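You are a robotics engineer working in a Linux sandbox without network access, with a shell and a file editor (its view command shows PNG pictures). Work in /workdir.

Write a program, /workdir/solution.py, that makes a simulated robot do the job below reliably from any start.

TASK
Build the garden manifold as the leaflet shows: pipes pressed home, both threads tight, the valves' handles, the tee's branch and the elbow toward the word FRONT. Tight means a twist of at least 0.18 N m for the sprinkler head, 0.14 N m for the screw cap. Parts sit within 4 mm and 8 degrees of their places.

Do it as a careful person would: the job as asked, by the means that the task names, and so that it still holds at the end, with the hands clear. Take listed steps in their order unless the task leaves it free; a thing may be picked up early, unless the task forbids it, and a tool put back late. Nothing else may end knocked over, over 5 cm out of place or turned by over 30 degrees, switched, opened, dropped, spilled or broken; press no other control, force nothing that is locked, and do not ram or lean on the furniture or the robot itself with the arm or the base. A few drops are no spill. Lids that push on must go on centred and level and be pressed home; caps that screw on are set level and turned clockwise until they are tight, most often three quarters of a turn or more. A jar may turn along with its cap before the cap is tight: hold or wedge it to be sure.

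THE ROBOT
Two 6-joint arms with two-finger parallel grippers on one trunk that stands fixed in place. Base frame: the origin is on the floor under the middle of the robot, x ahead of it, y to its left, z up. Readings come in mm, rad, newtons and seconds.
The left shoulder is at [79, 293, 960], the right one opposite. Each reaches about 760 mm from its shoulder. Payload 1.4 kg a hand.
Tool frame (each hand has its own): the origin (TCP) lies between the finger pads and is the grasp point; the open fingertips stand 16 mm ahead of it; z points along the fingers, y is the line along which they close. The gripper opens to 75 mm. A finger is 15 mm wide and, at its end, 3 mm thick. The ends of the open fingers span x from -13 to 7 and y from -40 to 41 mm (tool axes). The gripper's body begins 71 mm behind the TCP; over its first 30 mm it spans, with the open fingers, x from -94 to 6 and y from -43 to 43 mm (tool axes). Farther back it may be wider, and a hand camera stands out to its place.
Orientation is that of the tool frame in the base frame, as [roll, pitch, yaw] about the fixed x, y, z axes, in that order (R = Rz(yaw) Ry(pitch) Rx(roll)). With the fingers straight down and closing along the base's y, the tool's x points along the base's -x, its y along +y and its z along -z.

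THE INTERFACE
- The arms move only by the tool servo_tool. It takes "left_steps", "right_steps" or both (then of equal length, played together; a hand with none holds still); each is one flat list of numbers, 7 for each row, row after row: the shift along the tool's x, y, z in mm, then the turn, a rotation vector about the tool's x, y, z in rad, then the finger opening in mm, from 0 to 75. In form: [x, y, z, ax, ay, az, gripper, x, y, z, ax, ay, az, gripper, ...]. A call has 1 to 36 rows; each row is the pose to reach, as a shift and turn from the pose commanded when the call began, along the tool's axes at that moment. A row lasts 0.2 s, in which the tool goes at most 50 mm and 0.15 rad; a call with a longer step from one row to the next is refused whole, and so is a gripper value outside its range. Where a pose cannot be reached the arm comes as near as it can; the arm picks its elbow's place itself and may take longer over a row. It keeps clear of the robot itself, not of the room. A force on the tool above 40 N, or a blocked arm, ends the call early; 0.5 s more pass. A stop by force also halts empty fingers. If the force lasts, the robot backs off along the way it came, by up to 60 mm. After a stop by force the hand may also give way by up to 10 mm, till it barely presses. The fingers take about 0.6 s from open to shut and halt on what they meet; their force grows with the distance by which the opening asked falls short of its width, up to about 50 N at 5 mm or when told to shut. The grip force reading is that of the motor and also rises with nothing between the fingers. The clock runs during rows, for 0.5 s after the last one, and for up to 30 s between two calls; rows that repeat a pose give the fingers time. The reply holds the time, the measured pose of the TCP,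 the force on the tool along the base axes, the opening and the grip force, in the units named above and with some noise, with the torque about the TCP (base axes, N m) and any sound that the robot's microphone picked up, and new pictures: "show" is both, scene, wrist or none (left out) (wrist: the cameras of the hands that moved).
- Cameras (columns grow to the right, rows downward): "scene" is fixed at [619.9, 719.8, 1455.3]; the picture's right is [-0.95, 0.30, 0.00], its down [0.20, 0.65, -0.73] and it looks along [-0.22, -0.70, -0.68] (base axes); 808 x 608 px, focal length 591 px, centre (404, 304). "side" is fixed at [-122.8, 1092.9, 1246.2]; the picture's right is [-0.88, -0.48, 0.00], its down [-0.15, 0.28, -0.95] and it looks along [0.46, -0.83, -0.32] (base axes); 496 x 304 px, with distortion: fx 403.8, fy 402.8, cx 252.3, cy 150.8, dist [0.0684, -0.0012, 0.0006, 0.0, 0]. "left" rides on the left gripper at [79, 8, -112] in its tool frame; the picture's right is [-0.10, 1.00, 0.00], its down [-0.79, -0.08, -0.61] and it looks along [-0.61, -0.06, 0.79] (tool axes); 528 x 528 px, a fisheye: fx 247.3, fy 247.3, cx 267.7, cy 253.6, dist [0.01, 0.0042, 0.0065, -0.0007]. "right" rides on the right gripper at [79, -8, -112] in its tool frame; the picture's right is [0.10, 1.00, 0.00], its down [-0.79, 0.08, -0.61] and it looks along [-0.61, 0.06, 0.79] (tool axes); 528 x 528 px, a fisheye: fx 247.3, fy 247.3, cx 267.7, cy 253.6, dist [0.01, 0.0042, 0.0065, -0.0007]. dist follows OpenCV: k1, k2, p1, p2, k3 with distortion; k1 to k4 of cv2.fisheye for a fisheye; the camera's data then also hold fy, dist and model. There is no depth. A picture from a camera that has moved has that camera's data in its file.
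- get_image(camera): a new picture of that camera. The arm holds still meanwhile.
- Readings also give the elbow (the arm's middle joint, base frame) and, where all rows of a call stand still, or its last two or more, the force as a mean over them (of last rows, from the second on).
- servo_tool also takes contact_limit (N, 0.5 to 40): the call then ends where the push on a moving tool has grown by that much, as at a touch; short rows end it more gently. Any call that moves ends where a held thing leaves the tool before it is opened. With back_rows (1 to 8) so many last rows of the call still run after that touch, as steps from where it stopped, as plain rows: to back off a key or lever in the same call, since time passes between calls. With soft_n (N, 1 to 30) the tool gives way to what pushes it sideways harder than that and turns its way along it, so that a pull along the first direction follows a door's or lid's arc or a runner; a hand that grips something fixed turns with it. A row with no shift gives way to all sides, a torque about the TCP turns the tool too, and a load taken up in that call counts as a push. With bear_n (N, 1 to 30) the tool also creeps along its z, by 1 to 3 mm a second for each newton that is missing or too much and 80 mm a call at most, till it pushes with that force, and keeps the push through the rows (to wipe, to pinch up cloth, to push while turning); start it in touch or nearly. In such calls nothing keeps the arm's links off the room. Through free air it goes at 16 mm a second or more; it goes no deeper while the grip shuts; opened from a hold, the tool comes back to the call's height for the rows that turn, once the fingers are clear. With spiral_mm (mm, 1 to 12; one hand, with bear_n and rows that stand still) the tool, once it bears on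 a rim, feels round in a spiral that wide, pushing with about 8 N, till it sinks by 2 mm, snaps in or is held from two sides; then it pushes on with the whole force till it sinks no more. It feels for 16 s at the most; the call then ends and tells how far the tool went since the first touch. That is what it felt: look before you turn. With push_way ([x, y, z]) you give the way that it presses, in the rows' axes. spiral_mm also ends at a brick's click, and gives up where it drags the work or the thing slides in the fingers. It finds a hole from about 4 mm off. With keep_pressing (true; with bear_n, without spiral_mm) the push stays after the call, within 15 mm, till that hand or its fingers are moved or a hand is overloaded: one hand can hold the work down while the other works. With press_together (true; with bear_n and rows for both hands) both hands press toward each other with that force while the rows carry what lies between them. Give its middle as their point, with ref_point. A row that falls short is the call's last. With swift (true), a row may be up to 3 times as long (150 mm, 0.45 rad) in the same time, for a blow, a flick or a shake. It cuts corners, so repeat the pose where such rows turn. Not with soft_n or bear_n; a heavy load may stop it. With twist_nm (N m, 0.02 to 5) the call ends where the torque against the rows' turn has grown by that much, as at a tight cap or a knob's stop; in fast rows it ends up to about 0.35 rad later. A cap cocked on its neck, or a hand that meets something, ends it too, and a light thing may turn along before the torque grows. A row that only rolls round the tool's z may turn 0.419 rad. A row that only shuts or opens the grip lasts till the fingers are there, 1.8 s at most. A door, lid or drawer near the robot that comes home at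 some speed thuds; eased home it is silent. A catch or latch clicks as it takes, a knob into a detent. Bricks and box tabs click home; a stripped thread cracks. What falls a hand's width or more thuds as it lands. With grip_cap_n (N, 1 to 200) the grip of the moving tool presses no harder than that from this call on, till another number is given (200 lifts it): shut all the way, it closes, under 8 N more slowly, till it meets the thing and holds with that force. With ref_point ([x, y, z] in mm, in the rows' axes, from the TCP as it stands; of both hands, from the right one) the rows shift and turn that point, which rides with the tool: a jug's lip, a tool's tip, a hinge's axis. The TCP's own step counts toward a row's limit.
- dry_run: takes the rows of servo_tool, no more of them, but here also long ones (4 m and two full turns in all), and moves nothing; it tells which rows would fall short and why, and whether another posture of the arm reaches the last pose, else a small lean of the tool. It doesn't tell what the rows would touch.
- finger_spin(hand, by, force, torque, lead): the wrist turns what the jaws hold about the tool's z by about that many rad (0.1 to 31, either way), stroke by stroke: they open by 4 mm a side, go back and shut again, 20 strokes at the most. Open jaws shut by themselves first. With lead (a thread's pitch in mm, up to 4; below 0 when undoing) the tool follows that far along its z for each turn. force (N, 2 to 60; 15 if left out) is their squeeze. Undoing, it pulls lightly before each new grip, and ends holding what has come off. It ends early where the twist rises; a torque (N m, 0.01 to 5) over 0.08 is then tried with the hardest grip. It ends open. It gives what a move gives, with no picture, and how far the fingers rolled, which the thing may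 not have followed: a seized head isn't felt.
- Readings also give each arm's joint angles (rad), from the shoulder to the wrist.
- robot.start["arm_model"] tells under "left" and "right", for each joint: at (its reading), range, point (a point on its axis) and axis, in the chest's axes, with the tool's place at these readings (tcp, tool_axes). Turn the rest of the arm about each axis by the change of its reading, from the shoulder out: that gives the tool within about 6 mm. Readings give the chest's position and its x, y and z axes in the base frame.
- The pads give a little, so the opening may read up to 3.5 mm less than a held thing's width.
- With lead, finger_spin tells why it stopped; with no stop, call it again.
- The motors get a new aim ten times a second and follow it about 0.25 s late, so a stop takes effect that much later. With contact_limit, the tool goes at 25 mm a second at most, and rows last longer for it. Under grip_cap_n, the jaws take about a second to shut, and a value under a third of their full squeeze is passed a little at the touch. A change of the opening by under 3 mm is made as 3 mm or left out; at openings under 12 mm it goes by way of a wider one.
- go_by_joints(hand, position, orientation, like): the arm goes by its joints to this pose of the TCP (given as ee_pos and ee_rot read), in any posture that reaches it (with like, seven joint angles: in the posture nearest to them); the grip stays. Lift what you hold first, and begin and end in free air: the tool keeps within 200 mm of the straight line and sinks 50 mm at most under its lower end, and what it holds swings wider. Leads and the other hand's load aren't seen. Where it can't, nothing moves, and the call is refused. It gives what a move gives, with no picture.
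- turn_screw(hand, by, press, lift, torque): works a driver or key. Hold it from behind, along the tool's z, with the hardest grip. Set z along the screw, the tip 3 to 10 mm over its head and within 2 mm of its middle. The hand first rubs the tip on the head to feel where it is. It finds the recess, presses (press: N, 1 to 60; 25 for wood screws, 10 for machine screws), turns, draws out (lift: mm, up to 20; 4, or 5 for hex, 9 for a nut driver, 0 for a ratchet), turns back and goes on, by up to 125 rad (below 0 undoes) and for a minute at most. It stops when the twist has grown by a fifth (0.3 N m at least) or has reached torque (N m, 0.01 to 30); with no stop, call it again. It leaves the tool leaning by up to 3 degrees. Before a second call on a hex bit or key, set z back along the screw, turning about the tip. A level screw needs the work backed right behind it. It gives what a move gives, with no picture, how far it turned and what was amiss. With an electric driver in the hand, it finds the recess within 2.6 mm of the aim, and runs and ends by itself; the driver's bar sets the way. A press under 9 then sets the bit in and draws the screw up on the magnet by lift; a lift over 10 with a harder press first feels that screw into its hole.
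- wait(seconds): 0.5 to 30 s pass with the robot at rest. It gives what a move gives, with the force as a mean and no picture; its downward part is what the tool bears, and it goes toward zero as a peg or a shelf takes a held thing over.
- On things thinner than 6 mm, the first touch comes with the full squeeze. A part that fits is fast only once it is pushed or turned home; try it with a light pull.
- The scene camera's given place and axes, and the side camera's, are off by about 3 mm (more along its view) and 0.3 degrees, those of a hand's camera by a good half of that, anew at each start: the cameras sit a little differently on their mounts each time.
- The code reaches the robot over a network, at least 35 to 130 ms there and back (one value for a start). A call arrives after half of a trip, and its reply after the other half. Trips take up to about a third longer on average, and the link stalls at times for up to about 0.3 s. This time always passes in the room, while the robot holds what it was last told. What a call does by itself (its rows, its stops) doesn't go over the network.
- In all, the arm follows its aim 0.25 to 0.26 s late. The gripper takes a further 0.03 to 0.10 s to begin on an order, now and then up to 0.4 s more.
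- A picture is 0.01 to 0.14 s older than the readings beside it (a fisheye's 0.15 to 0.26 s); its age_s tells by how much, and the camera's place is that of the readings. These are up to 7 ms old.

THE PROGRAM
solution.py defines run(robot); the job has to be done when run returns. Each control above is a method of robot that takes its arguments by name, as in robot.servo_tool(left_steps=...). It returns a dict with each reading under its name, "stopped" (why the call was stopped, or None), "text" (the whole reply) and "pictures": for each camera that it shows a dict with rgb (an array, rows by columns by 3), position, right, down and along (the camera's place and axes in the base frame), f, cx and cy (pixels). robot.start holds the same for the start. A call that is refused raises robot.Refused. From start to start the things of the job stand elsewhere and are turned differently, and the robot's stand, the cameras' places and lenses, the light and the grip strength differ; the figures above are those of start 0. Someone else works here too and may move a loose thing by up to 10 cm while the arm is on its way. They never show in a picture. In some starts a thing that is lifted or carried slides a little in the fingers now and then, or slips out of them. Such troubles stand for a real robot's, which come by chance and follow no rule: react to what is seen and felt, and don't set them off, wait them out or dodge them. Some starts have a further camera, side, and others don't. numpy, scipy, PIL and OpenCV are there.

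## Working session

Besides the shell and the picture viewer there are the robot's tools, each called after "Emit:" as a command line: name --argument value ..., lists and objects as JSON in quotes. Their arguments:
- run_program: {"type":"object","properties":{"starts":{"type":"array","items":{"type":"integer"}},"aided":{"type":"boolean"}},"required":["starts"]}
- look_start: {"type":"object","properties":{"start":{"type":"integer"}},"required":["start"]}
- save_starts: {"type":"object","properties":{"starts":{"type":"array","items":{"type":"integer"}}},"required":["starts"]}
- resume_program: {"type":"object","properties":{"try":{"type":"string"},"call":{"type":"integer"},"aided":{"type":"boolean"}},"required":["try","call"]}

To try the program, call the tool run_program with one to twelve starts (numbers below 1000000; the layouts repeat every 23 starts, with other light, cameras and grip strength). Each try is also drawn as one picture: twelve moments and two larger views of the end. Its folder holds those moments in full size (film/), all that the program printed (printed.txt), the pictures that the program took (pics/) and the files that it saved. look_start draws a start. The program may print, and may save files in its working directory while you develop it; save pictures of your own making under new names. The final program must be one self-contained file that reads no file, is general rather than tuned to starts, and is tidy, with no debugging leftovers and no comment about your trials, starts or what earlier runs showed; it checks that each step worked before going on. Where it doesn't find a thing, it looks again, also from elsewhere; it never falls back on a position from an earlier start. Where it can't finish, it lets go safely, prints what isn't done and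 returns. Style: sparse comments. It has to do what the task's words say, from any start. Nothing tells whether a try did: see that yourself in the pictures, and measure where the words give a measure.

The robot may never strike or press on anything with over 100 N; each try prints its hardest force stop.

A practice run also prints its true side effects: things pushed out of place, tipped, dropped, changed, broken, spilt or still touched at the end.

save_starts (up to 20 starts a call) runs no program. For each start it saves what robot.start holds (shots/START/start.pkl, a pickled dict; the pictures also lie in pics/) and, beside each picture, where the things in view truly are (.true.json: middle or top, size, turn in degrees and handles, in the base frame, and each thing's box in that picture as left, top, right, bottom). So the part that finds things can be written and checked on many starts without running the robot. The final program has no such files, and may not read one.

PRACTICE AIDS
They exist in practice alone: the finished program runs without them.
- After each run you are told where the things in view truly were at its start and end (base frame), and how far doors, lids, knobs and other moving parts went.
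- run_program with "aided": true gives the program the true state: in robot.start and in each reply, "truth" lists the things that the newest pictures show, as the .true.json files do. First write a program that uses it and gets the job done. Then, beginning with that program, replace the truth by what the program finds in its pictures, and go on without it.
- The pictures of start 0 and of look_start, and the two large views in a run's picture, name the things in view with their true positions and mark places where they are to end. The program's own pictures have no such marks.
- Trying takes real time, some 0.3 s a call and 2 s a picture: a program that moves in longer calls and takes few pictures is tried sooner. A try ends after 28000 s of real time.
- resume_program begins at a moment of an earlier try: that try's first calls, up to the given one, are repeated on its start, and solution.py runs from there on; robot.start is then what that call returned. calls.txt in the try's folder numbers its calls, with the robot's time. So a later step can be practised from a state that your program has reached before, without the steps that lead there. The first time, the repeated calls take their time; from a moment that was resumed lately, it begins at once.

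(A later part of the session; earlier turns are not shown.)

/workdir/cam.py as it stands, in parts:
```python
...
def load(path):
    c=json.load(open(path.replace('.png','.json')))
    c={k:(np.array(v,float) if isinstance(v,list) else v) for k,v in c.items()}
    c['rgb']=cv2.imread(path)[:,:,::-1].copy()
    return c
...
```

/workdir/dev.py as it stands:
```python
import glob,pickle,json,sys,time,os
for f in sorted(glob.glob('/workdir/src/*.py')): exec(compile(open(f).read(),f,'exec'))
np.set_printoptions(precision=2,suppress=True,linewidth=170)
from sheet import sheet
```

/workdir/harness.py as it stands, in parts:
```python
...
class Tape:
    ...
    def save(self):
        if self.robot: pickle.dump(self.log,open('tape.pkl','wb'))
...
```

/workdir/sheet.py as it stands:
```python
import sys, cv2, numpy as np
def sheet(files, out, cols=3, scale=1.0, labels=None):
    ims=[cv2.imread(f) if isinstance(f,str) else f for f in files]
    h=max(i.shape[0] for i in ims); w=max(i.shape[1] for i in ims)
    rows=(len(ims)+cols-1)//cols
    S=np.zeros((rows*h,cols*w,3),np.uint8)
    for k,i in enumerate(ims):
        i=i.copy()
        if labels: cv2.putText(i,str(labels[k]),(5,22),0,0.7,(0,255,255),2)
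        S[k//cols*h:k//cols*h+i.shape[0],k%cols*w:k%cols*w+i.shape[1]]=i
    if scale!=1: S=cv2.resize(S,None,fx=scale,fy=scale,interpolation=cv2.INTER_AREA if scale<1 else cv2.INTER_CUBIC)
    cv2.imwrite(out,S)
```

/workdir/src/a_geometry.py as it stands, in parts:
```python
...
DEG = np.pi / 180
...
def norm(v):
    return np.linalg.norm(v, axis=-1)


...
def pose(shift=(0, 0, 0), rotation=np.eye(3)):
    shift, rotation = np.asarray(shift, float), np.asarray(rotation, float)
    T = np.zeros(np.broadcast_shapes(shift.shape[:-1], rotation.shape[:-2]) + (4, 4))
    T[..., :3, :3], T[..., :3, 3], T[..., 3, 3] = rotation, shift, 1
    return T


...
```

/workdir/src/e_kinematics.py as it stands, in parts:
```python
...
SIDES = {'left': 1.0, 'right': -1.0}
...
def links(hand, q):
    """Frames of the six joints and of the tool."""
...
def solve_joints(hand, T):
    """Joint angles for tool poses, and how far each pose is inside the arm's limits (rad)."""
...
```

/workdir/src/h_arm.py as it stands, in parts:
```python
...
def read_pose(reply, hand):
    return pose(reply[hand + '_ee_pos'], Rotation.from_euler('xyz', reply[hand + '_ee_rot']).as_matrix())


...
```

```bash
cd /workdir
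cat > t6.py <<'E'
from dev import *
exec(open('harness.py').read())
rows=[]
for f in sorted(glob.glob('runs/013_*/tape.pkl')):
    log=pickle.load(open(f,'rb'))
    for h in SIDES:
        C=read_pose(log[0][2],h); qp=solve_joints(h,C)[0]; cp=qp
        for n,(name,args,r) in enumerate(log[1:30],1):
            if h+'_steps' not in args: continue
            S=np.array(args[h+'_steps']).reshape(-1,7); Cs=C@pose(S[:,:3],Rotation.from_rotvec(S[:,3:6]).as_matrix()); C=Cs[-1]
            q=solve_joints(h,read_pose(r,h))[0]; cs=np.vstack([cp,solve_joints(h,Cs)[0]]); c=cs[-1]
            if norm(r[h+'_wrist_force'])>2.5 or r['stopped']: qp=q; cp=c; continue
            d=np.diff(cs,axis=0); k=[i for i in range(len(d)) if norm(d[i])>1e-4]
            if k and S[-1,6]==S[0,6]:
                fr=links(h,q); lev2=(fr[3][:2,3]-fr[1][:2,3]); lev3=(fr[3][:2,3]-fr[2][:2,3]); tcp=fr[6][:2,3]
                rows.append(np.r_[int(f[14:16])*2+(h=='left'),n,c-q,q-qp,d[k[-1]],norm(lev2),norm(tcp-fr[1][:2,3]),norm(tcp-fr[2][:2,3]),norm(tcp-fr[3][:2,3]),q,r[h+'_finger_gap']])
            qp=q; cp=c
R=np.array(rows); print(R.shape); np.save('fric.npy',R)
for j in range(6):
    e=R[:,2+j]/DEG; dq=R[:,8+j]/DEG; dl=R[:,14+j]/DEG; lev=R[:,21+min(max(j-1,0),2)]; lv=(lev-lev.mean())/100
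    for nm,m in (('big',(np.abs(dq)>3)&(dq*dl>0)),('small',(np.abs(dq)>.12)&(np.abs(dq)<1.5)&(dq*dl>0))):
        s=np.sign(dq); A=np.c_[s,s*lv,np.ones(len(s)),lv][m]; x=np.linalg.lstsq(A,e[m],rcond=None)[0]; res=e[m]-A@x
        g=R[m,0]; per=[(res*s[m])[g==u].mean() for u in set(g) if (g==u).sum()>=5]
        print(j+1,nm,m.sum(),'lev',round(lev.mean()),x,'res %.3f'%res.std(),'per-arm band sd %.3f'%np.std(per))
E
python t6.py
```

```text
(240, 31)
1 big 113 lev 395 [ 0.24 -0.04 -0.03 -0.01] res 0.195 per-arm band sd 0.067
1 small 97 lev 395 [ 0.17  0.   -0.04 -0.  ] res 0.122 per-arm band sd 0.043
2 big 124 lev 395 [ 0.75  0.15 -0.09 -0.09] res 0.249 per-arm band sd 0.069
2 small 70 lev 395 [ 0.65  0.15 -0.05 -0.15] res 0.203 per-arm band sd 0.049
3 big 130 lev 324 [ 0.56  0.06 -0.13  0.  ] res 0.341 per-arm band sd 0.098
3 small 63 lev 324 [ 0.4   0.4  -0.15 -0.1 ] res 0.255 per-arm band sd 0.059
4 big 107 lev 92 [ 0.43 -0.06 -0.14 -0.15] res 0.300 per-arm band sd 0.090
4 small 78 lev 92 [ 0.38  0.12 -0.04 -0.16] res 0.289 per-arm band sd 0.093
5 big 63 lev 92 [ 0.41 -0.1   0.08  0.07] res 0.157 per-arm band sd nan
5 small 134 lev 92 [ 0.27 -0.04  0.01  0.06] res 0.146 per-arm band sd 0.032
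6 big 103 lev 92 [ 0.44  0.02 -0.   -0.01] res 0.214 per-arm band sd 0.062
6 small 93 lev 92 [ 0.12  0.24  0.07 -0.17] res 0.136 per-arm band sd 0.031
numpy/_core/_methods.py:222: RuntimeWarning: Degrees of freedom <= 0 for slice
  ret = _var(a, axis=axis, dtype=dtype, out=out, ddof=ddof,
numpy/_core/_methods.py:180: RuntimeWarning: invalid value encountered in divide
  arrmean = um.true_divide(arrmean, div, out=arrmean,
numpy/_core/_methods.py:214: RuntimeWarning: invalid value encountered in scalar divide
  ret = ret.dtype.type(ret / rcount)
```

```bash
cd /workdir; ls -la; ls src; wc -l src/*.py
```

```text
total 59408
drwxr-xr-x  8 agent agent     4096 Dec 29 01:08 .
drwxr-xr-x 22 root  root      4096 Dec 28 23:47 ..
-rw-r--r--  1 agent agent     2071 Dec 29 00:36 D.json
-rw-r--r--  1 agent agent     2075 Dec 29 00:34 D1.json
-rw-r--r--  1 agent agent     2903 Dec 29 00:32 armfit.py
-rw-r--r--  1 agent agent   143968 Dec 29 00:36 calib.pkl
-rw-r--r--  1 agent agent     3847 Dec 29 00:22 calib.py
-rw-r--r--  1 agent agent   143968 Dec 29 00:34 calib1.pkl
-rw-r--r--  1 agent agent     1527 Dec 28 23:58 cam.py
-rw-r--r--  1 agent agent     2491 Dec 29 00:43 col1.py
-rw-r--r--  1 agent agent     1090 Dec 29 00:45 col2.py
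-rw-r--r--  1 agent agent 14487088 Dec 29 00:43 colours.npy
-rw-r--r--  1 agent agent 45659228 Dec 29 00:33 colours.pkl
-rw-r--r--  1 agent agent      209 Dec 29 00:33 dev.py
-rw-r--r--  1 agent agent     7641 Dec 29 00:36 dv.py
-rw-r--r--  1 agent agent     2141 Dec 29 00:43 dv2.py
-rw-r--r--  1 agent agent     1832 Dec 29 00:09 exp_common.py
-rw-r--r--  1 agent agent    59648 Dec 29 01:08 fric.npy
-rw-r--r--  1 agent agent     2633 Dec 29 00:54 harness.py
-rw-r--r--  1 agent agent     1774 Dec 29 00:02 kin.py
-rw-r--r--  1 agent agent      773 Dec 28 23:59 leaf.py
-rwxr-xr-x  1 agent agent      244 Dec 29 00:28 mk.sh
-rw-r--r--  1 agent agent     3351 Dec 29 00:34 models_dev.py
drwxr-xr-x  2 agent agent     4096 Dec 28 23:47 pics
-rw-r--r--  1 agent agent   100078 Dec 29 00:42 reg.pkl
-rw-r--r--  1 agent agent      883 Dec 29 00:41 reg.py
drwxr-xr-x 55 agent agent     4096 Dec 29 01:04 runs
-rw-r--r--  1 agent agent      633 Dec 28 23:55 sheet.py
drwxr-xr-x 42 agent agent     4096 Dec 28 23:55 shots
-rw-r--r--  1 agent agent    50619 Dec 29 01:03 solution.py
drwxr-xr-x  2 agent agent     4096 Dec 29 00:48 src
drwxr-xr-x  3 agent agent     4096 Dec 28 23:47 start0
-rw-r--r--  1 agent agent      677 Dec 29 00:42 t1.py
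-rw-r--r--  1 agent agent      298 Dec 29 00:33 t2.py
-rw-r--r--  1 agent agent      675 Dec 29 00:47 t3.py
-rw-r--r--  1 agent agent     1568 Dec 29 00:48 t4.py
-rw-r--r--  1 agent agent      923 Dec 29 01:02 t5.py
-rw-r--r--  1 agent agent     1680 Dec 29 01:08 t6.py
drwxr-xr-x  2 agent agent     4096 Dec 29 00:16 v
-rw-r--r--  1 agent agent     1761 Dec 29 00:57 x1.py
-rw-r--r--  1 agent agent     1136 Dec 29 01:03 x2.py
-rw-r--r--  1 agent agent     1768 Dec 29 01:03 x3.py
-rw-r--r--  1 agent agent     5952 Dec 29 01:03 x_common.py
-rw-r--r--  1 agent agent     1563 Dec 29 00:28 x_fric.py
-rw-r--r--  1 agent agent     1708 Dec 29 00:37 x_survey.py
-rw-r--r--  1 agent agent      495 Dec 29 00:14 zoom.py
a_geometry.py
b_shapes.py
bb_parts.py
c_camera.py
cc_colour.py
d_outline.py
e_kinematics.py
f_match.py
g_world.py
h_arm.py
   74 src/a_geometry.py
  120 src/b_shapes.py
   72 src/bb_parts.py
   59 src/c_camera.py
   77 src/cc_colour.py
   74 src/d_outline.py
   54 src/e_kinematics.py
   66 src/f_match.py
   81 src/g_world.py
  156 src/h_arm.py
  833 total
```

```bash
cd /workdir; cat src/a_geometry.py src/b_shapes.py src/bb_parts.py
```

```text
from functools import lru_cache

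import cv2
import numpy as np
from scipy.linalg import block_diag
from scipy.spatial import ConvexHull
from scipy.spatial.transform import Rotation

UP = np.array([0.0, 0.0, 1.0])
DEG = np.pi / 180


# ---------------------------------------------------------------- rigid poses (4 x 4, mm)

def unit(v):
    v = np.asarray(v, float)
    return v / np.maximum(np.linalg.norm(v, axis=-1, keepdims=True), 1e-12)


def norm(v):
    return np.linalg.norm(v, axis=-1)


def dot(a, b):
    return np.einsum('...i,...i->...', a, b)


def wrap(angle):
    return (angle + np.pi) % (2 * np.pi) - np.pi


def pose(shift=(0, 0, 0), rotation=np.eye(3)):
    shift, rotation = np.asarray(shift, float), np.asarray(rotation, float)
    T = np.zeros(np.broadcast_shapes(shift.shape[:-1], rotation.shape[:-2]) + (4, 4))
    T[..., :3, :3], T[..., :3, 3], T[..., 3, 3] = rotation, shift, 1
    return T


def turn(axis, angle):
    """Pose turned about axis 0, 1 or 2; angle may be an array."""
    angle = np.asarray(angle, float)
    T = np.zeros(angle.shape + (4, 4)) + np.eye(4)
    i, j = (axis + 1) % 3, (axis + 2) % 3
    T[..., i, i] = T[..., j, j] = np.cos(angle)
    T[..., j, i], T[..., i, j] = np.sin(angle), -np.sin(angle)
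    return T


def inverse(T):
    R = np.swapaxes(T[..., :3, :3], -1, -2)
    return pose(-(R @ T[..., :3, 3:])[..., 0], R)


def apply(T, points):
    return np.asarray(points, float) @ np.swapaxes(T[..., :3, :3], -1, -2) + (
        T[..., None, :3, 3] if T.ndim > 2 else T[:3, 3])


def nudged(T, step):
    """T shifted by step[:3] and turned about its own origin by step[3:], in base axes."""
    return pose(T[:3, 3] + step[:3], Rotation.from_rotvec(step[3:]).as_matrix() @ T[:3, :3])


def offset(T, start):
    """The step that nudges start into T."""
    return np.r_[T[:3, 3] - start[:3, 3], Rotation.from_matrix(T[:3, :3] @ start[:3, :3].T).as_rotvec()]


def shifted(T, shift):
    return pose(T[..., :3, 3] + shift, T[..., :3, :3])


def angle_between(a, b):
    return np.arccos(np.clip(dot(unit(a), unit(b)), -1, 1))


# ---------------------------------------------------------------- shapes

(TABLE, WOOD, PLANK, GREY, BLACK, WHITE, YELLOW, ORANGE, GREEN, RED, BLUE, BRASS, HOLE, STEEL, ROBOT,
 UNKNOWN) = range(16)


def lathe(sections, origin=(0, 0, 0), axis=UP, bores=(0, 0)):
    """Cones on one axis, each (from, to, radius, radius, material); bores show as dark discs on the ends."""
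    origin, axis = np.array(origin, float), np.array(axis, float)
    ends = (sections[0][0], sections[-1][1])
    discs = [(z - 0.03, z + 0.03, r, r, HOLE) for z, r in zip(ends, bores) if r]
    return [('cone', origin + a * axis, origin + b * axis, ra, rb, material)
            for a, b, ra, rb, material in list(sections) + discs]


def block(corners, material):
    return [('block', np.array(corners, float), material)]


def box(xs, ys, zs, material):
    return block([(x, y, z) for x in xs for y in ys for z in zs], material)


def hexagon(zs, radius, material, x=0.0):
    return block([(x + radius * np.sin(k * np.pi / 3), radius * np.cos(k * np.pi / 3), z)
                  for k in range(6) for z in zs], material)


class Shape:
    """A union of cones and convex blocks, which can be ray-cast and outlined."""

    def __init__(self, solids):
        cones = [s[1:] for s in solids if s[0] == 'cone']
        blocks = [s[1:] for s in solids if s[0] == 'block']
        self.a, b = (np.array([c[k] for c in cones]).reshape(-1, 3) for k in (0, 1))
        self.ra, self.rb = (np.array([c[k] for c in cones], float) for k in (2, 3))
        self.axis, self.length = unit(b - self.a), norm(b - self.a)
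        self.side = unit(np.cross(self.axis, [0.48, 0.6, 0.64]))
        self.material = np.array([s[-1] for s in cones + blocks])
        centres = list((self.a + b) / 2)
        radii = list(np.hypot(self.length / 2, np.maximum(self.ra, self.rb)))
        self.planes, edges = np.zeros((len(blocks), 20, 4)) + [0, 0, 1, 1e5], []
        for k, (corners, _) in enumerate(blocks):
            hull = ConvexHull(corners)
            self.planes[k, :len(hull.equations)] = hull.equations * [1, 1, 1, -1]
            edges += [corners[list(pair)] for pair in sorted(
                tuple(np.intersect1d(hull.simplices[i], hull.simplices[j]))
                for i, near in enumerate(hull.neighbors) for j in near
                if i < j and hull.equations[i, :3] @ hull.equations[j, :3] < 0.9999)]
            centres.append(corners.mean(0))
            radii.append(norm(corners - centres[-1]).max())
        self.edges = np.array(edges).reshape(-1, 2, 3)
        self.centres, self.radii = np.array(centres), np.array(radii)
        self.points = self.lines(None, 2.5)[0]
        self.centre = (self.points.min(0) + self.points.max(0)) / 2
        self.radius = norm(self.points - self.centre).max()

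    def cast(self, eye, rays):
        """Distance, solid and face that each ray meets first."""
        distance, solid, face = np.full(len(rays), np.inf), np.full(len(rays), -1), np.zeros(len(rays), int)
        to = self.centres - eye
        reach = dot(to, to) - (self.radii + 0.1) ** 2
        ray, hit = np.nonzero(rays @ to.T > np.where(reach > 0, np.sqrt(np.abs(reach)), -np.inf))
        cone = hit < len(self.a)
        t, f = np.empty(len(ray)), np.empty(len(ray), int)
        with np.errstate(all='ignore'):
            t[cone], f[cone] = self.cast_cones(eye, rays[ray[cone]], hit[cone])
            planes = self.planes[hit[~cone] - len(self.a)]
            slope = dot(planes[..., :3], rays[ray[~cone], None]) + 1e-12
            cross = (planes[..., 3] - planes[..., :3] @ eye) / slope
            enter, leave = np.where(slope < 0, cross, -np.inf), np.where(slope > 0, cross, np.inf).min(1)
            t[~cone] = np.where((enter.max(1) < leave) & (enter.max(1) > 0), enter.max(1), np.inf)
            f[~cone] = enter.argmax(1) + 3
        order = np.argsort(-t)[np.count_nonzero(np.isinf(t)):]
        distance[ray[order]], solid[ray[order]], face[ray[order]] = t[order], hit[order], f[order]
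        return distance, solid, face

    def cast_cones(self, eye, d, k):
        o, u, ra, rb, length = eye - self.a[k], self.axis[k], self.ra[k], self.rb[k], self.length[k]
        oz, dz, od, oo, slope = dot(o, u), dot(d, u), dot(o, d), dot(o, o), (rb - ra) / length
        r0 = ra + slope * oz
        a, b, c = 1 - dz * dz * (1 + slope * slope), od - oz * dz - slope * dz * r0, oo - oz * oz - r0 * r0
        t = (-b - np.sqrt(b * b - a * c)) / a
        z = oz + t * dz
        options = [np.where((z >= 0) & (z <= length) & (t > 0), t, np.inf)]
        for z, r in ((0, ra), (length, rb)):
            t = (z - oz) / dz
            options.append(np.where((oo + 2 * t * od + t * t - z * z <= r * r) & (t > 0), t, np.inf))
        return np.min(options, 0), np.argmin(options, 0)

    def lines(self, eye, spacing):
        """Points and tangents on all rims and edges, and on the cones' flanks as seen from eye."""
        def spread(lengths):
            counts = np.round(lengths / spacing).astype(int)
            index = np.repeat(np.arange(len(counts)), counts)
            return index, ((np.arange(counts.sum()) - (np.cumsum(counts) - counts)[index] + 0.5)
                           / counts[index])[:, None]

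        other, b = np.cross(self.axis, self.side), self.a + self.axis * self.length[:, None]
        points, tangents, segments = [], [], [self.edges]
        for centre, r, share in ((self.a, self.ra, 1.0), (b, self.rb, 1.0)):
            k, s = spread(2 * np.pi * r * share)
            cos, sin = np.cos(2 * np.pi * s), np.sin(2 * np.pi * s)
            points.append(centre[k] + r[k, None] * (cos * self.side[k] + sin * other[k]))
            tangents.append(cos * other[k] - sin * self.side[k])
        if eye is not None:
            o = eye - self.a
            oz = dot(o, self.axis)
            out = o - oz[:, None] * self.axis
            cos = (self.ra + (self.rb - self.ra) / self.length * oz) / np.maximum(norm(out), 1e-6)
            seen, out = np.abs(cos) < 1, unit(out)
            for sign in (-1, 1):
                way = cos[:, None] * out + sign * np.sqrt(np.abs(1 - cos ** 2))[:, None] * np.cross(self.axis, out)
                segments.append(np.stack([self.a + self.ra[:, None] * way, b + self.rb[:, None] * way], 1)[seen])
        start, end = np.concatenate(segments).transpose(1, 0, 2)
        k, s = spread(norm(end - start))
        return (np.concatenate(points + [start[k] + s * (end - start)[k]]),
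                np.concatenate(tangents + [unit(end - start)[k]]))


# ---------------------------------------------------------------- the kit (z along a part, front at -y)

PIPE, FITTING, BORE = 10.8, 13.35, 11.3
FRONT = (0, -1, 0)
OUTLETS = (-170.0, -85.0, 0.0, 85.0, 170.0)
SOCKET_TOP, BOARD_TOP = 73.0, 8.5


def pipe(length, material):
    return lathe([(0, length, PIPE, PIPE, material)], bores=(9.1, 9.1))


def valve(handle):
    return (lathe([(0, 12.4, FITTING, FITTING, GREY), (12.4, 25.8, 19.7, 19.7, BLACK), (25.8, 52, 18.5, 18.5, GREY),
                   (52, 58, 18.5, FITTING, GREY), (58, 78, FITTING, FITTING, GREY)], bores=(BORE, BORE))
            + lathe([(15, 23.8, 9, 9, GREY), (23.8, 34.9, 10.3, 10.3, handle)], (0, 0, 42.3), FRONT)
            + box((-4, 4), (-34.8, -27.7), (15.5, 69.1), handle))


def elbow():
    solids = (lathe([(0, 26, FITTING, FITTING, GREY)], bores=(BORE, 0))
              + lathe([(14, 39.8, FITTING, FITTING, GREY)], (0, 0, 40), FRONT, (0, BORE)))
    for a in np.radians([15, 45, 75]):
        solids += lathe([(-7, 7, 13.15, 13.15, GREY)], (0, 14 * np.cos(a) - 14, 26 + 14 * np.sin(a)),
                        (0, -np.sin(a), np.cos(a)))
    return solids


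def header():
    tees = [(x - 38.7, x + 38.7, FITTING, FITTING, GREY) for x in OUTLETS]
    solids = box((-230, 230), (-49.7, 49.7), (0, 17.3), PLANK) + lathe(
        [(-229.1, -210.2, 13, 13, BRASS), (-210.2, 211, PIPE, PIPE, GREY)] + tees
        + [(211, 226, FITTING, FITTING, WHITE)], (0, 0, 33.3), (1, 0, 0))
    for x in OUTLETS[:4]:
        solids += lathe([(33.3, SOCKET_TOP, FITTING, FITTING, GREY)], (x, 0, 0), bores=(0, BORE))
    return (solids + hexagon((73, 81.3), 16.5, GREY, OUTLETS[4])
            + lathe([(33.3, 73, FITTING, FITTING, GREY), (81.3, 93.1, 9.9, 9.9, GREY)], (OUTLETS[4], 0, 0), bores=(0, 7)))


SHAPES = {name: Shape(solids) for name, solids in {
    'header': header(),
    'fittings board': box((-110, 110), (-124.9, 124.9), (0, BOARD_TOP), WOOD),
    'pipe board': box((-62.5, 62.5), (-125.6, 125.6), (0, BOARD_TOP), WOOD),
    'long pipe': pipe(115, WHITE),
    'short pipe': pipe(80, GREY),
    'stub pipe': pipe(62, BLACK),
    'blue valve': valve(BLUE),
    'red valve': valve(RED),
    'tee': (lathe([(0, 10.1, 13.5, 13.5, BLACK), (10.1, 78, FITTING, FITTING, GREY)], bores=(BORE, BORE))
            + lathe([(0, 39.6, FITTING, FITTING, GREY)], (0, 0, 39.4), FRONT, (0, BORE))),
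    'elbow': elbow(),
    'adaptor': (lathe([(0, 23.4, FITTING, FITTING, GREY), (32.7, 46.4, 9.8, 9.8, GREY)], bores=(BORE, 7))
                + hexagon((23.4, 32.7), 17.9, GREY)),
    'hose tail': lathe([(0, 27, FITTING, FITTING, ORANGE), (27, 30.6, FITTING, 7.1, ORANGE),
                        (30.6, 55, 7.1, 7.1, ORANGE)], bores=(BORE, 5)),
    'sprinkler head': lathe([(0, 17.3, 15.9, 15.9, GREEN), (17.3, 22.3, 15.9, 9, GREEN), (22.3, 30.3, 9, 9, GREEN),
                             (30.3, 41.5, 6, 6, ORANGE), (41.5, 42, 11, 11, ORANGE), (42, 45, 11, 1, ORANGE)],
                            bores=(10, 0)),
    'screw cap': lathe([(0, 17.6, 15.6, 15.6, YELLOW), (17.6, 19, 15.6, 13, YELLOW)], bores=(10, 0)),
    'stop end': lathe([(0, 25.6, FITTING, FITTING, WHITE), (25.6, 29.5, FITTING, 1, WHITE)], bores=(BORE, 0)),
    'washer': lathe([(0, 3, 15.6, 15.6, BLACK)]),
}.items()}
FINGER = np.array([(6.4, 0, 14.7), (-5.6, 0, 15.3), (-23.4, 0, -6.9), (-44.7, 0, -46.7), (15, 0, -68),
                   (5.2, 2.2, 16.1), (3.5, 25.2, -49.9), (15.1, 17, -65.7), (-46.5, 8.7, -50)])


@lru_cache(None)
def gripper(gap):
    return Shape(sum((block((FINGER + [0, gap / 2, 0]) * [1, side, 1], ROBOT) for side in (-1, 1)),
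                     box((-95, -8), (-50, 50), (-200, -62), ROBOT)))
```

```bash
cd /workdir; cat src/c_camera.py; cut -c1-200 src/cc_colour.py; cat src/d_outline.py src/e_kinematics.py
```

```text
# ---------------------------------------------------------------- cameras

class View:
    """A picture with its lens; T is the camera's pose."""

    def __init__(self, picture):
        axes = np.column_stack([picture[k] for k in ('right', 'down', 'along')])
        self.T = pose(picture['position'], Rotation.from_matrix(axes).as_matrix())
        self.focal = np.array([picture['f'], picture.get('fy', picture['f'])])
        self.middle = np.array([picture['cx'], picture['cy']])
        self.fisheye = picture.get('model') == 'fisheye'
        self.dist = np.array(picture.get('dist', np.zeros(5)), float)
        self.rgb = np.asarray(picture['rgb'], np.float32)
        self.size = np.array(self.rgb.shape[1::-1])

    @property
    def eye(self):
        return self.T[:3, 3]

    def project(self, points, T=None):
        p = apply(inverse(self.T if T is None else T), points)
        xy, z, k = p[..., :2], p[..., 2:], self.dist
        if self.fisheye:
            r = norm(xy)[..., None] + 1e-9
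            angle = np.arctan2(r, z)
            a = np.minimum(angle, 1.3) ** 2
            xy = xy / r * angle * (1 + a * (k[0] + a * (k[1] + a * (k[2] + a * k[3]))))
        else:
            xy = xy / np.maximum(z, 1e-3)
            a = np.minimum(dot(xy, xy), 1.0)[..., None]
            xy = xy * (1 + a * (k[0] + a * k[1]))
        return xy * self.focal + self.middle

    def rays(self, pixels):
        xy, k = (np.asarray(pixels, float) - self.middle) / self.focal, self.dist
        bent = r = norm(xy)[..., None] + 1e-9
        for _ in range(4):
            a = np.minimum(r, 1.3) ** 2
            r = bent / (1 + a * (k[0] + a * (k[1] + self.fisheye * a * (k[2] + a * k[3]))))
        angle = r if self.fisheye else np.arctan(r)
        return np.concatenate([xy / bent * np.sin(angle), np.cos(angle)], -1) @ self.T[:3, :3].T

    def inside(self, pixels, margin=3):
        good = ((pixels > margin) & (pixels < self.size - 1 - margin)).all(-1)
        return good & (norm(pixels - self.middle) < 272 - margin) if self.fisheye else good

    def may_show(self, body):
        to = body.centre - self.eye
        return norm(to) < 330 + body.shape.radius and (
            angle_between(to, self.T[:3, 2]) < 1.1 + body.shape.radius / norm(to))


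def sample(image, pixels):
    flat = np.asarray(pixels, np.float32).reshape(-1, 2)
    padded = np.resize(flat, (len(flat) // 1024 + 1, 1024, 2))
    values = cv2.remap(image, padded, None, cv2.INTER_LINEAR, borderMode=cv2.BORDER_REPLICATE)
    return values.reshape((-1,) + image.shape[2:])[:len(flat)].reshape(pixels.shape[:-1] + image.shape[2:])


# ---------------------------------------------------------------- colours

# material, weight, mean of (log brightness, red - green, blue - green) against the table, Cholesky factor
COLOURS = (
    (TABLE, 0.13, -0.45, 0.03, -0.07, 0.193, -0.002, 0.02, -0.009, -0.013, 0.032),
    (TABLE, 0.86, -0.02, 0, -0.01, 0.135, -0.004, 0.015, 0.011, -0.008, 0.022),
    (TABLE, 0.01, 0.04, -0.08, 0.1, 0.101, -0.002, 0.015, 0.004, -0.008, 0.032),
    (WOOD, 0.39, -0.81, 0.18, -0.21, 0.233, 0.018, 0.032, 0.008, -0.016, 0.03),
    (WOOD, 0.61, -0.44, 0.2, -0.28, 0.159, -0.025, 0.031, -0.012, 0.008, 0.038),
    (PLANK, 0.41, -1.3, 0.19, -0.13, 0.42, -0.045, 0.052, 0.055, -0.049, 0.04),
    (PLANK, 0.59, -0.85, 0.22, -0.1, 0.16, 0.023, 0.047, -0.006, -0.028, 0.025),
    (GREY, 0.05, -0.97, 0.1, -0.12, 0.495, 0, 0.065, -0.012, -0.077, 0.056),
    (GREY, 0.67, -1.01, -0.04, 0.08, 0.234, -0.027, 0.043, 0.033, -0.039, 0.032),
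    (GREY, 0.28, -0.4, -0.1, 0.15, 0.243, 0.011, 0.03, -0.009, -0.02, 0.024),
    (BLACK, 0.54, -1.84, 0.15, -0.19, 0.298, -0.006, 0.039, -0.006, -0.033, 0.049),
    (BLACK, 0.46, -1.42, 0.08, -0.1, 0.408, 0.008, 0.072, 0.002, -0.098, 0.045),
    (WHITE, 0.7, -0.62, 0.03, -0.04, 0.216, -0.011, 0.029, 0.011, -0.02, 0.028),
    (WHITE, 0.3, 0.06, -0.03, 0.06, 0.145, -0.004, 0.018, 0.013, -0.011, 0.021),
    (YELLOW, 0.14, -1.19, 0.2, -1.36, 0.203, 0.007, 0.045, 0.05, -0.086, 0.199),
    (YELLOW, 0.86, -0.49, 0.1, -1.26, 0.245, -0.039, 0.03, 0.184, 0.06, 0.224),
    (ORANGE, 0.65, -1.22, 0.63, -0.92, 0.241, 0.033, 0.056, 0.007, -0.116, 0.123),
    (ORANGE, 0.35, -0.57, 0.53, -0.59, 0.215, -0.082, 0.072, 0.033, -0.02, 0.164),
    (GREEN, 1, -1.32, -0.5, -0.47, 0.265, -0.048, 0.132, 0.056, 0.017, 0.065),
    (RED, 0.74, -1.44, 1.12, -0.19, 0.183, 0.032, 0.113, 0.033, 0.007, 0.073),
    (RED, 0.26, -1.11, 1.11, -0.01, 0.242, -0.062, 0.128, 0.026, -0.005, 0.036),
    (BLUE, 0.56, -1.24, -0.22, 0.54, 0.202, -0.031, 0.085, 0.034, -0.071, 0.041),
    (BLUE, 0.44, -1.07, -0.37, 0.66, 0.235, -0.002, 0.086, 0.032, -0.049, 0.037),
    (BRASS, 0.63, -1.11, 0.27, -0.93, 0.341, -0.016, 0.04, 0.02, 0.023, 0.137),
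    (BRASS, 0.37, -0.24, 0.12, -0.69, 0.245, -0.064, 0.039, 0.218, -0.092, 0.14),
    (HOLE, 1, -1.74, -0.09, 0.11, 0.312, -0.003, 0.052, 0.01, -0.04, 0.041),
)
LEVELS = 56


def table_white(view):
    """Colour of the lit table top, by which all other colours are judged."""
    grid = np.stack(np.meshgrid(np.arange(20, 510, 3.0), np.arange(10, 300, 3.0)), -1).reshape(-1, 2)
    rays = view.rays(grid)
    x, y, _ = (view.eye + rays * (TABLE_Z - view.eye[2]) / np.minimum(rays[:, 2:], -0.1)).T
    colours = sample(view.rgb, grid[view.inside(grid) & (x > 250) & (x < 620) & (np.abs(y) < 600)])
    light = colours.mean(1)
    table = colours[light > 0.72 * np.percentile(light, 90)]
    unclipped = table[table.max(1) <= max(245, np.percentile(table.max(1), 15))]
    tint = np.median(unclipped / unclipped.mean(1, keepdims=True), 0)
    return tint * np.percentile(table.mean(1), 70)


class Palette:
    """How well a colour of one camera suits each material, from 0 to 1."""

    def __init__(self, view):
        steps = 255 * ((np.arange(LEVELS) + 0.5) / LEVELS) ** 2
        rgb = np.stack(np.meshgrid(steps, steps, steps, indexing='ij'), -1).reshape(-1, 3)
        r, g, b = np.log(rgb / table_white(view) + 0.06).T
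        hues = np.stack([(r + g + b) / 3, r - g, b - g], -1)
        density = np.zeros((LEVELS ** 3, UNKNOWN + 1), np.float32)
        for material, weight, *numbers in COLOURS:
            L = np.zeros((3, 3))
            L[np.tril_indices(3)] = numbers[3:]
            z = (hues - numbers[:3]) @ np.linalg.inv(L).T
            density[:, material] += weight / np.linalg.det(L) * (1 + dot(z, z) / 7) ** -5
        self.table = density / (density.max(1, keepdims=True) + 0.3)
        clipped = (rgb.max(1) > 245) & (rgb.min(1) > 200)
        self.table[np.ix_(clipped, [TABLE, WHITE, GREY])] = 1, 1, 0.1
        self.table[:, BLACK] = np.maximum(self.table[:, BLACK], 0.6 * self.table[:, HOLE])
        self.table[:, HOLE] = np.maximum(self.table[:, HOLE], 0.3 * self.table[:, BLACK])
        self.table[:, ROBOT] = self.table[:, [BLACK, HOLE]].max(1)

    @staticmethod
    def index(rgb):
        r, g, b = np.moveaxis((np.sqrt(np.maximum(rgb, 0) / 255.1) * LEVELS).astype(np.int32), -1, 0)
        return (r * LEVELS + g) * LEVELS + b

    def suits(self, rgb, material):
        return self.table[self.index(rgb), material]


# ---------------------------------------------------------------- outlines of known things in a picture

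TABLE_Z = 720.0


class Body:
    def __init__(self, name, shape, T, holder=None):
        self.name, self.shape, self.T, self.holder = name, shape, T, holder
        self.slots = self.anchor = None

    @property
    def centre(self):
        return apply(self.T, self.shape.centre)


def cast(bodies, eye, rays):
    """Distance, body, surface and material that each ray meets first; the table is body -1."""
    distance = np.where(rays[:, 2] < -0.02, (TABLE_Z - eye[2]) / np.minimum(rays[:, 2], -0.02), np.inf)
    owner, surface, material = np.full(len(rays), -1), np.zeros(len(rays), int), np.full(len(rays), UNKNOWN)
    for k, body in enumerate(bodies):
        to = body.centre - eye
        reach = to @ to - body.shape.radius ** 2 - 1
        near = np.flatnonzero(rays @ to > np.sqrt(reach)) if reach > 0 else np.arange(len(rays))
        if len(near):
            R = body.T[:3, :3]
            t, solid, face = body.shape.cast((eye - body.T[:3, 3]) @ R, rays[near] @ R)
            first = t < distance[near]
            near, solid = near[first], solid[first]
            distance[near], owner[near], surface[near] = t[first], k, solid * 32 + face[first]
            material[near] = body.shape.material[solid]
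    return distance, owner, surface, material


class Outline:
    """Visible edge points of some bodies among all; normals point from the body's surface outward."""

    def __init__(self, view, bodies, among, step=3.0):
        eye, rows = view.eye, [np.zeros((0, 9))]
        for body in bodies:
            distance = max(norm(body.centre - eye) - body.shape.radius / 2, 90.0)
            spacing = float(np.clip(step * distance / view.focal[0], 1.0, 6.0)) * (1 + (body.shape.radius > 100))
            local, tangents = body.shape.lines(apply(inverse(body.T), eye), spacing)
            rows.append(np.c_[local, tangents @ body.T[:3, :3].T, np.full(len(local), among.index(body)),
                              np.arange(len(local)), np.full(len(local), spacing)])
        rows = np.concatenate(rows)
        self.among, self.local, self.owner = among, rows[:, :3], rows[:, 6].astype(int)
        self.index, self.spacing = rows[:, 7].astype(int), rows[:, 8]
        points = self.points()
        self.pixels = view.project(points)
        along = view.project(points + 0.05 * rows[:, 3:6]) - self.pixels
        self.length = np.minimum(norm(along) / 0.05 * self.spacing, 8.0)
        self.normals = unit(along) @ [[0, 1], [-1, 0]]
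        self.keep(view.inside(self.pixels))
        depth = norm(self.points() - eye)
        sides = self.pixels + np.array([-0.4, 0.4, -2.2, 2.2])[:, None, None] * self.normals
        distance, owner, _, material = (a.reshape(4, -1) for a in cast(among, eye, view.rays(sides.reshape(-1, 2))))
        gap = np.where(owner[:2] == self.owner, np.abs(distance[:2] - depth), np.inf)
        own, every = gap.argmin(0), np.arange(len(depth))
        self.normals *= (1 - 2 * own)[:, None]
        self.inner, self.outer = material[own, every], material[1 - own, every]
        slack = 1.5 + 0.3 * np.sqrt(depth)
        self.keep((gap.min(0) < slack) & (distance[:2].min(0) > depth - slack) & (self.inner != self.outer)
                  & (material[:2] == material[2:]).all(0) & ((self.outer != ROBOT) | (self.inner == ROBOT)))

    def keep(self, chosen):
        for name, value in vars(self).items():
            if isinstance(value, np.ndarray):
                setattr(self, name, value[chosen])

    def points(self):
        T = np.array([body.T for body in self.among])[self.owner]
        return (T[:, :3, :3] @ self.local[..., None])[..., 0] + T[:, :3, 3]


# ---------------------------------------------------------------- the arms' geometry

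SIDES = {'left': 1.0, 'right': -1.0}
JOINT_LOW = np.array([-2.5, -1.536, 0.30, -1.536, -1.536, -2.059])
JOINT_HIGH = np.array([2.5, 2.059, 3.054, 1.536, 1.536, 2.059])
UPPER_ARM, FOREARM, FOREARM_BEND = 264.0, np.hypot(245, 60), np.arctan2(60, 245)
JOINT_AXES = (2, 1, 1, 1, 0, 2)
FINGERS_DOWN = turn(1, np.pi)
WRIST_TO_TOOL = pose([-44, 0, -166.3]) @ FINGERS_DOWN


def shoulder(hand):
    return np.array([60.0, 300 * SIDES[hand], 960.0])


def links(hand, q):
    """Frames of the six joints and of the tool."""
    q = np.asarray(q, float) + [0, 0, 0, -np.pi, 0, 0]
    steps = (shoulder(hand), (20, 0, 0), (0, 0, UPPER_ARM), (-60, 0, 245), (0, 0, -74), (0, 0, 0))
    frames = [np.eye(4)]
    for k in range(6):
        frames.append(frames[-1] @ pose(steps[k]) @ turn(JOINT_AXES[k], q[..., k]))
    return frames[1:] + [frames[-1] @ WRIST_TO_TOOL]


def solve_joints(hand, T):
    """Joint angles for tool poses, and how far each pose is inside the arm's limits (rad)."""
    wrist = T @ inverse(WRIST_TO_TOOL)
    x, y, z = np.moveaxis(wrist[..., :3, 3] - shoulder(hand), -1, 0)
    bearing = np.arctan2(y, x)
    M = turn(2, -bearing) @ wrist
    pitch = np.arctan2(M[..., 0, 2], M[..., 2, 2])
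    r, z = np.hypot(x, y) - 20 + 74 * np.sin(pitch), z + 74 * np.cos(pitch)
    cos = (r * r + z * z - UPPER_ARM ** 2 - FOREARM ** 2) / (2 * UPPER_ARM * FOREARM)
    bend = np.arccos(np.clip(cos, -1, 1))
    lean = np.arctan2(r, z) - np.arctan2(FOREARM * np.sin(bend), UPPER_ARM + FOREARM * np.cos(bend))
    q = np.stack([bearing, lean, bend + FOREARM_BEND, pitch + np.pi - lean - bend - FOREARM_BEND,
                  np.arcsin(np.clip(-M[..., 1, 2], -1, 1)), np.arctan2(M[..., 1, 0], M[..., 1, 1])], -1)
    margin = np.minimum(q - JOINT_LOW, JOINT_HIGH - q).min(-1)
    return q, np.minimum(margin, np.where(cos < 1, bend - 0.2, 0.8 - cos))


def jacobian(hand, q):
    """Shift of the TCP and turn of the tool for each joint's turn."""
    frames = links(hand, q)
    axes = np.array([frame[:3, k] for frame, k in zip(frames, JOINT_AXES)])
    return np.c_[np.cross(axes, frames[6][:3, 3] - np.array(frames)[:6, :3, 3]), axes].T


def leaning(heading, tilt):
    """Tool pointing down, its fingers raised by tilt toward the heading."""
    return turn(2, heading) @ turn(1, -np.asarray(tilt)) @ FINGERS_DOWN
```

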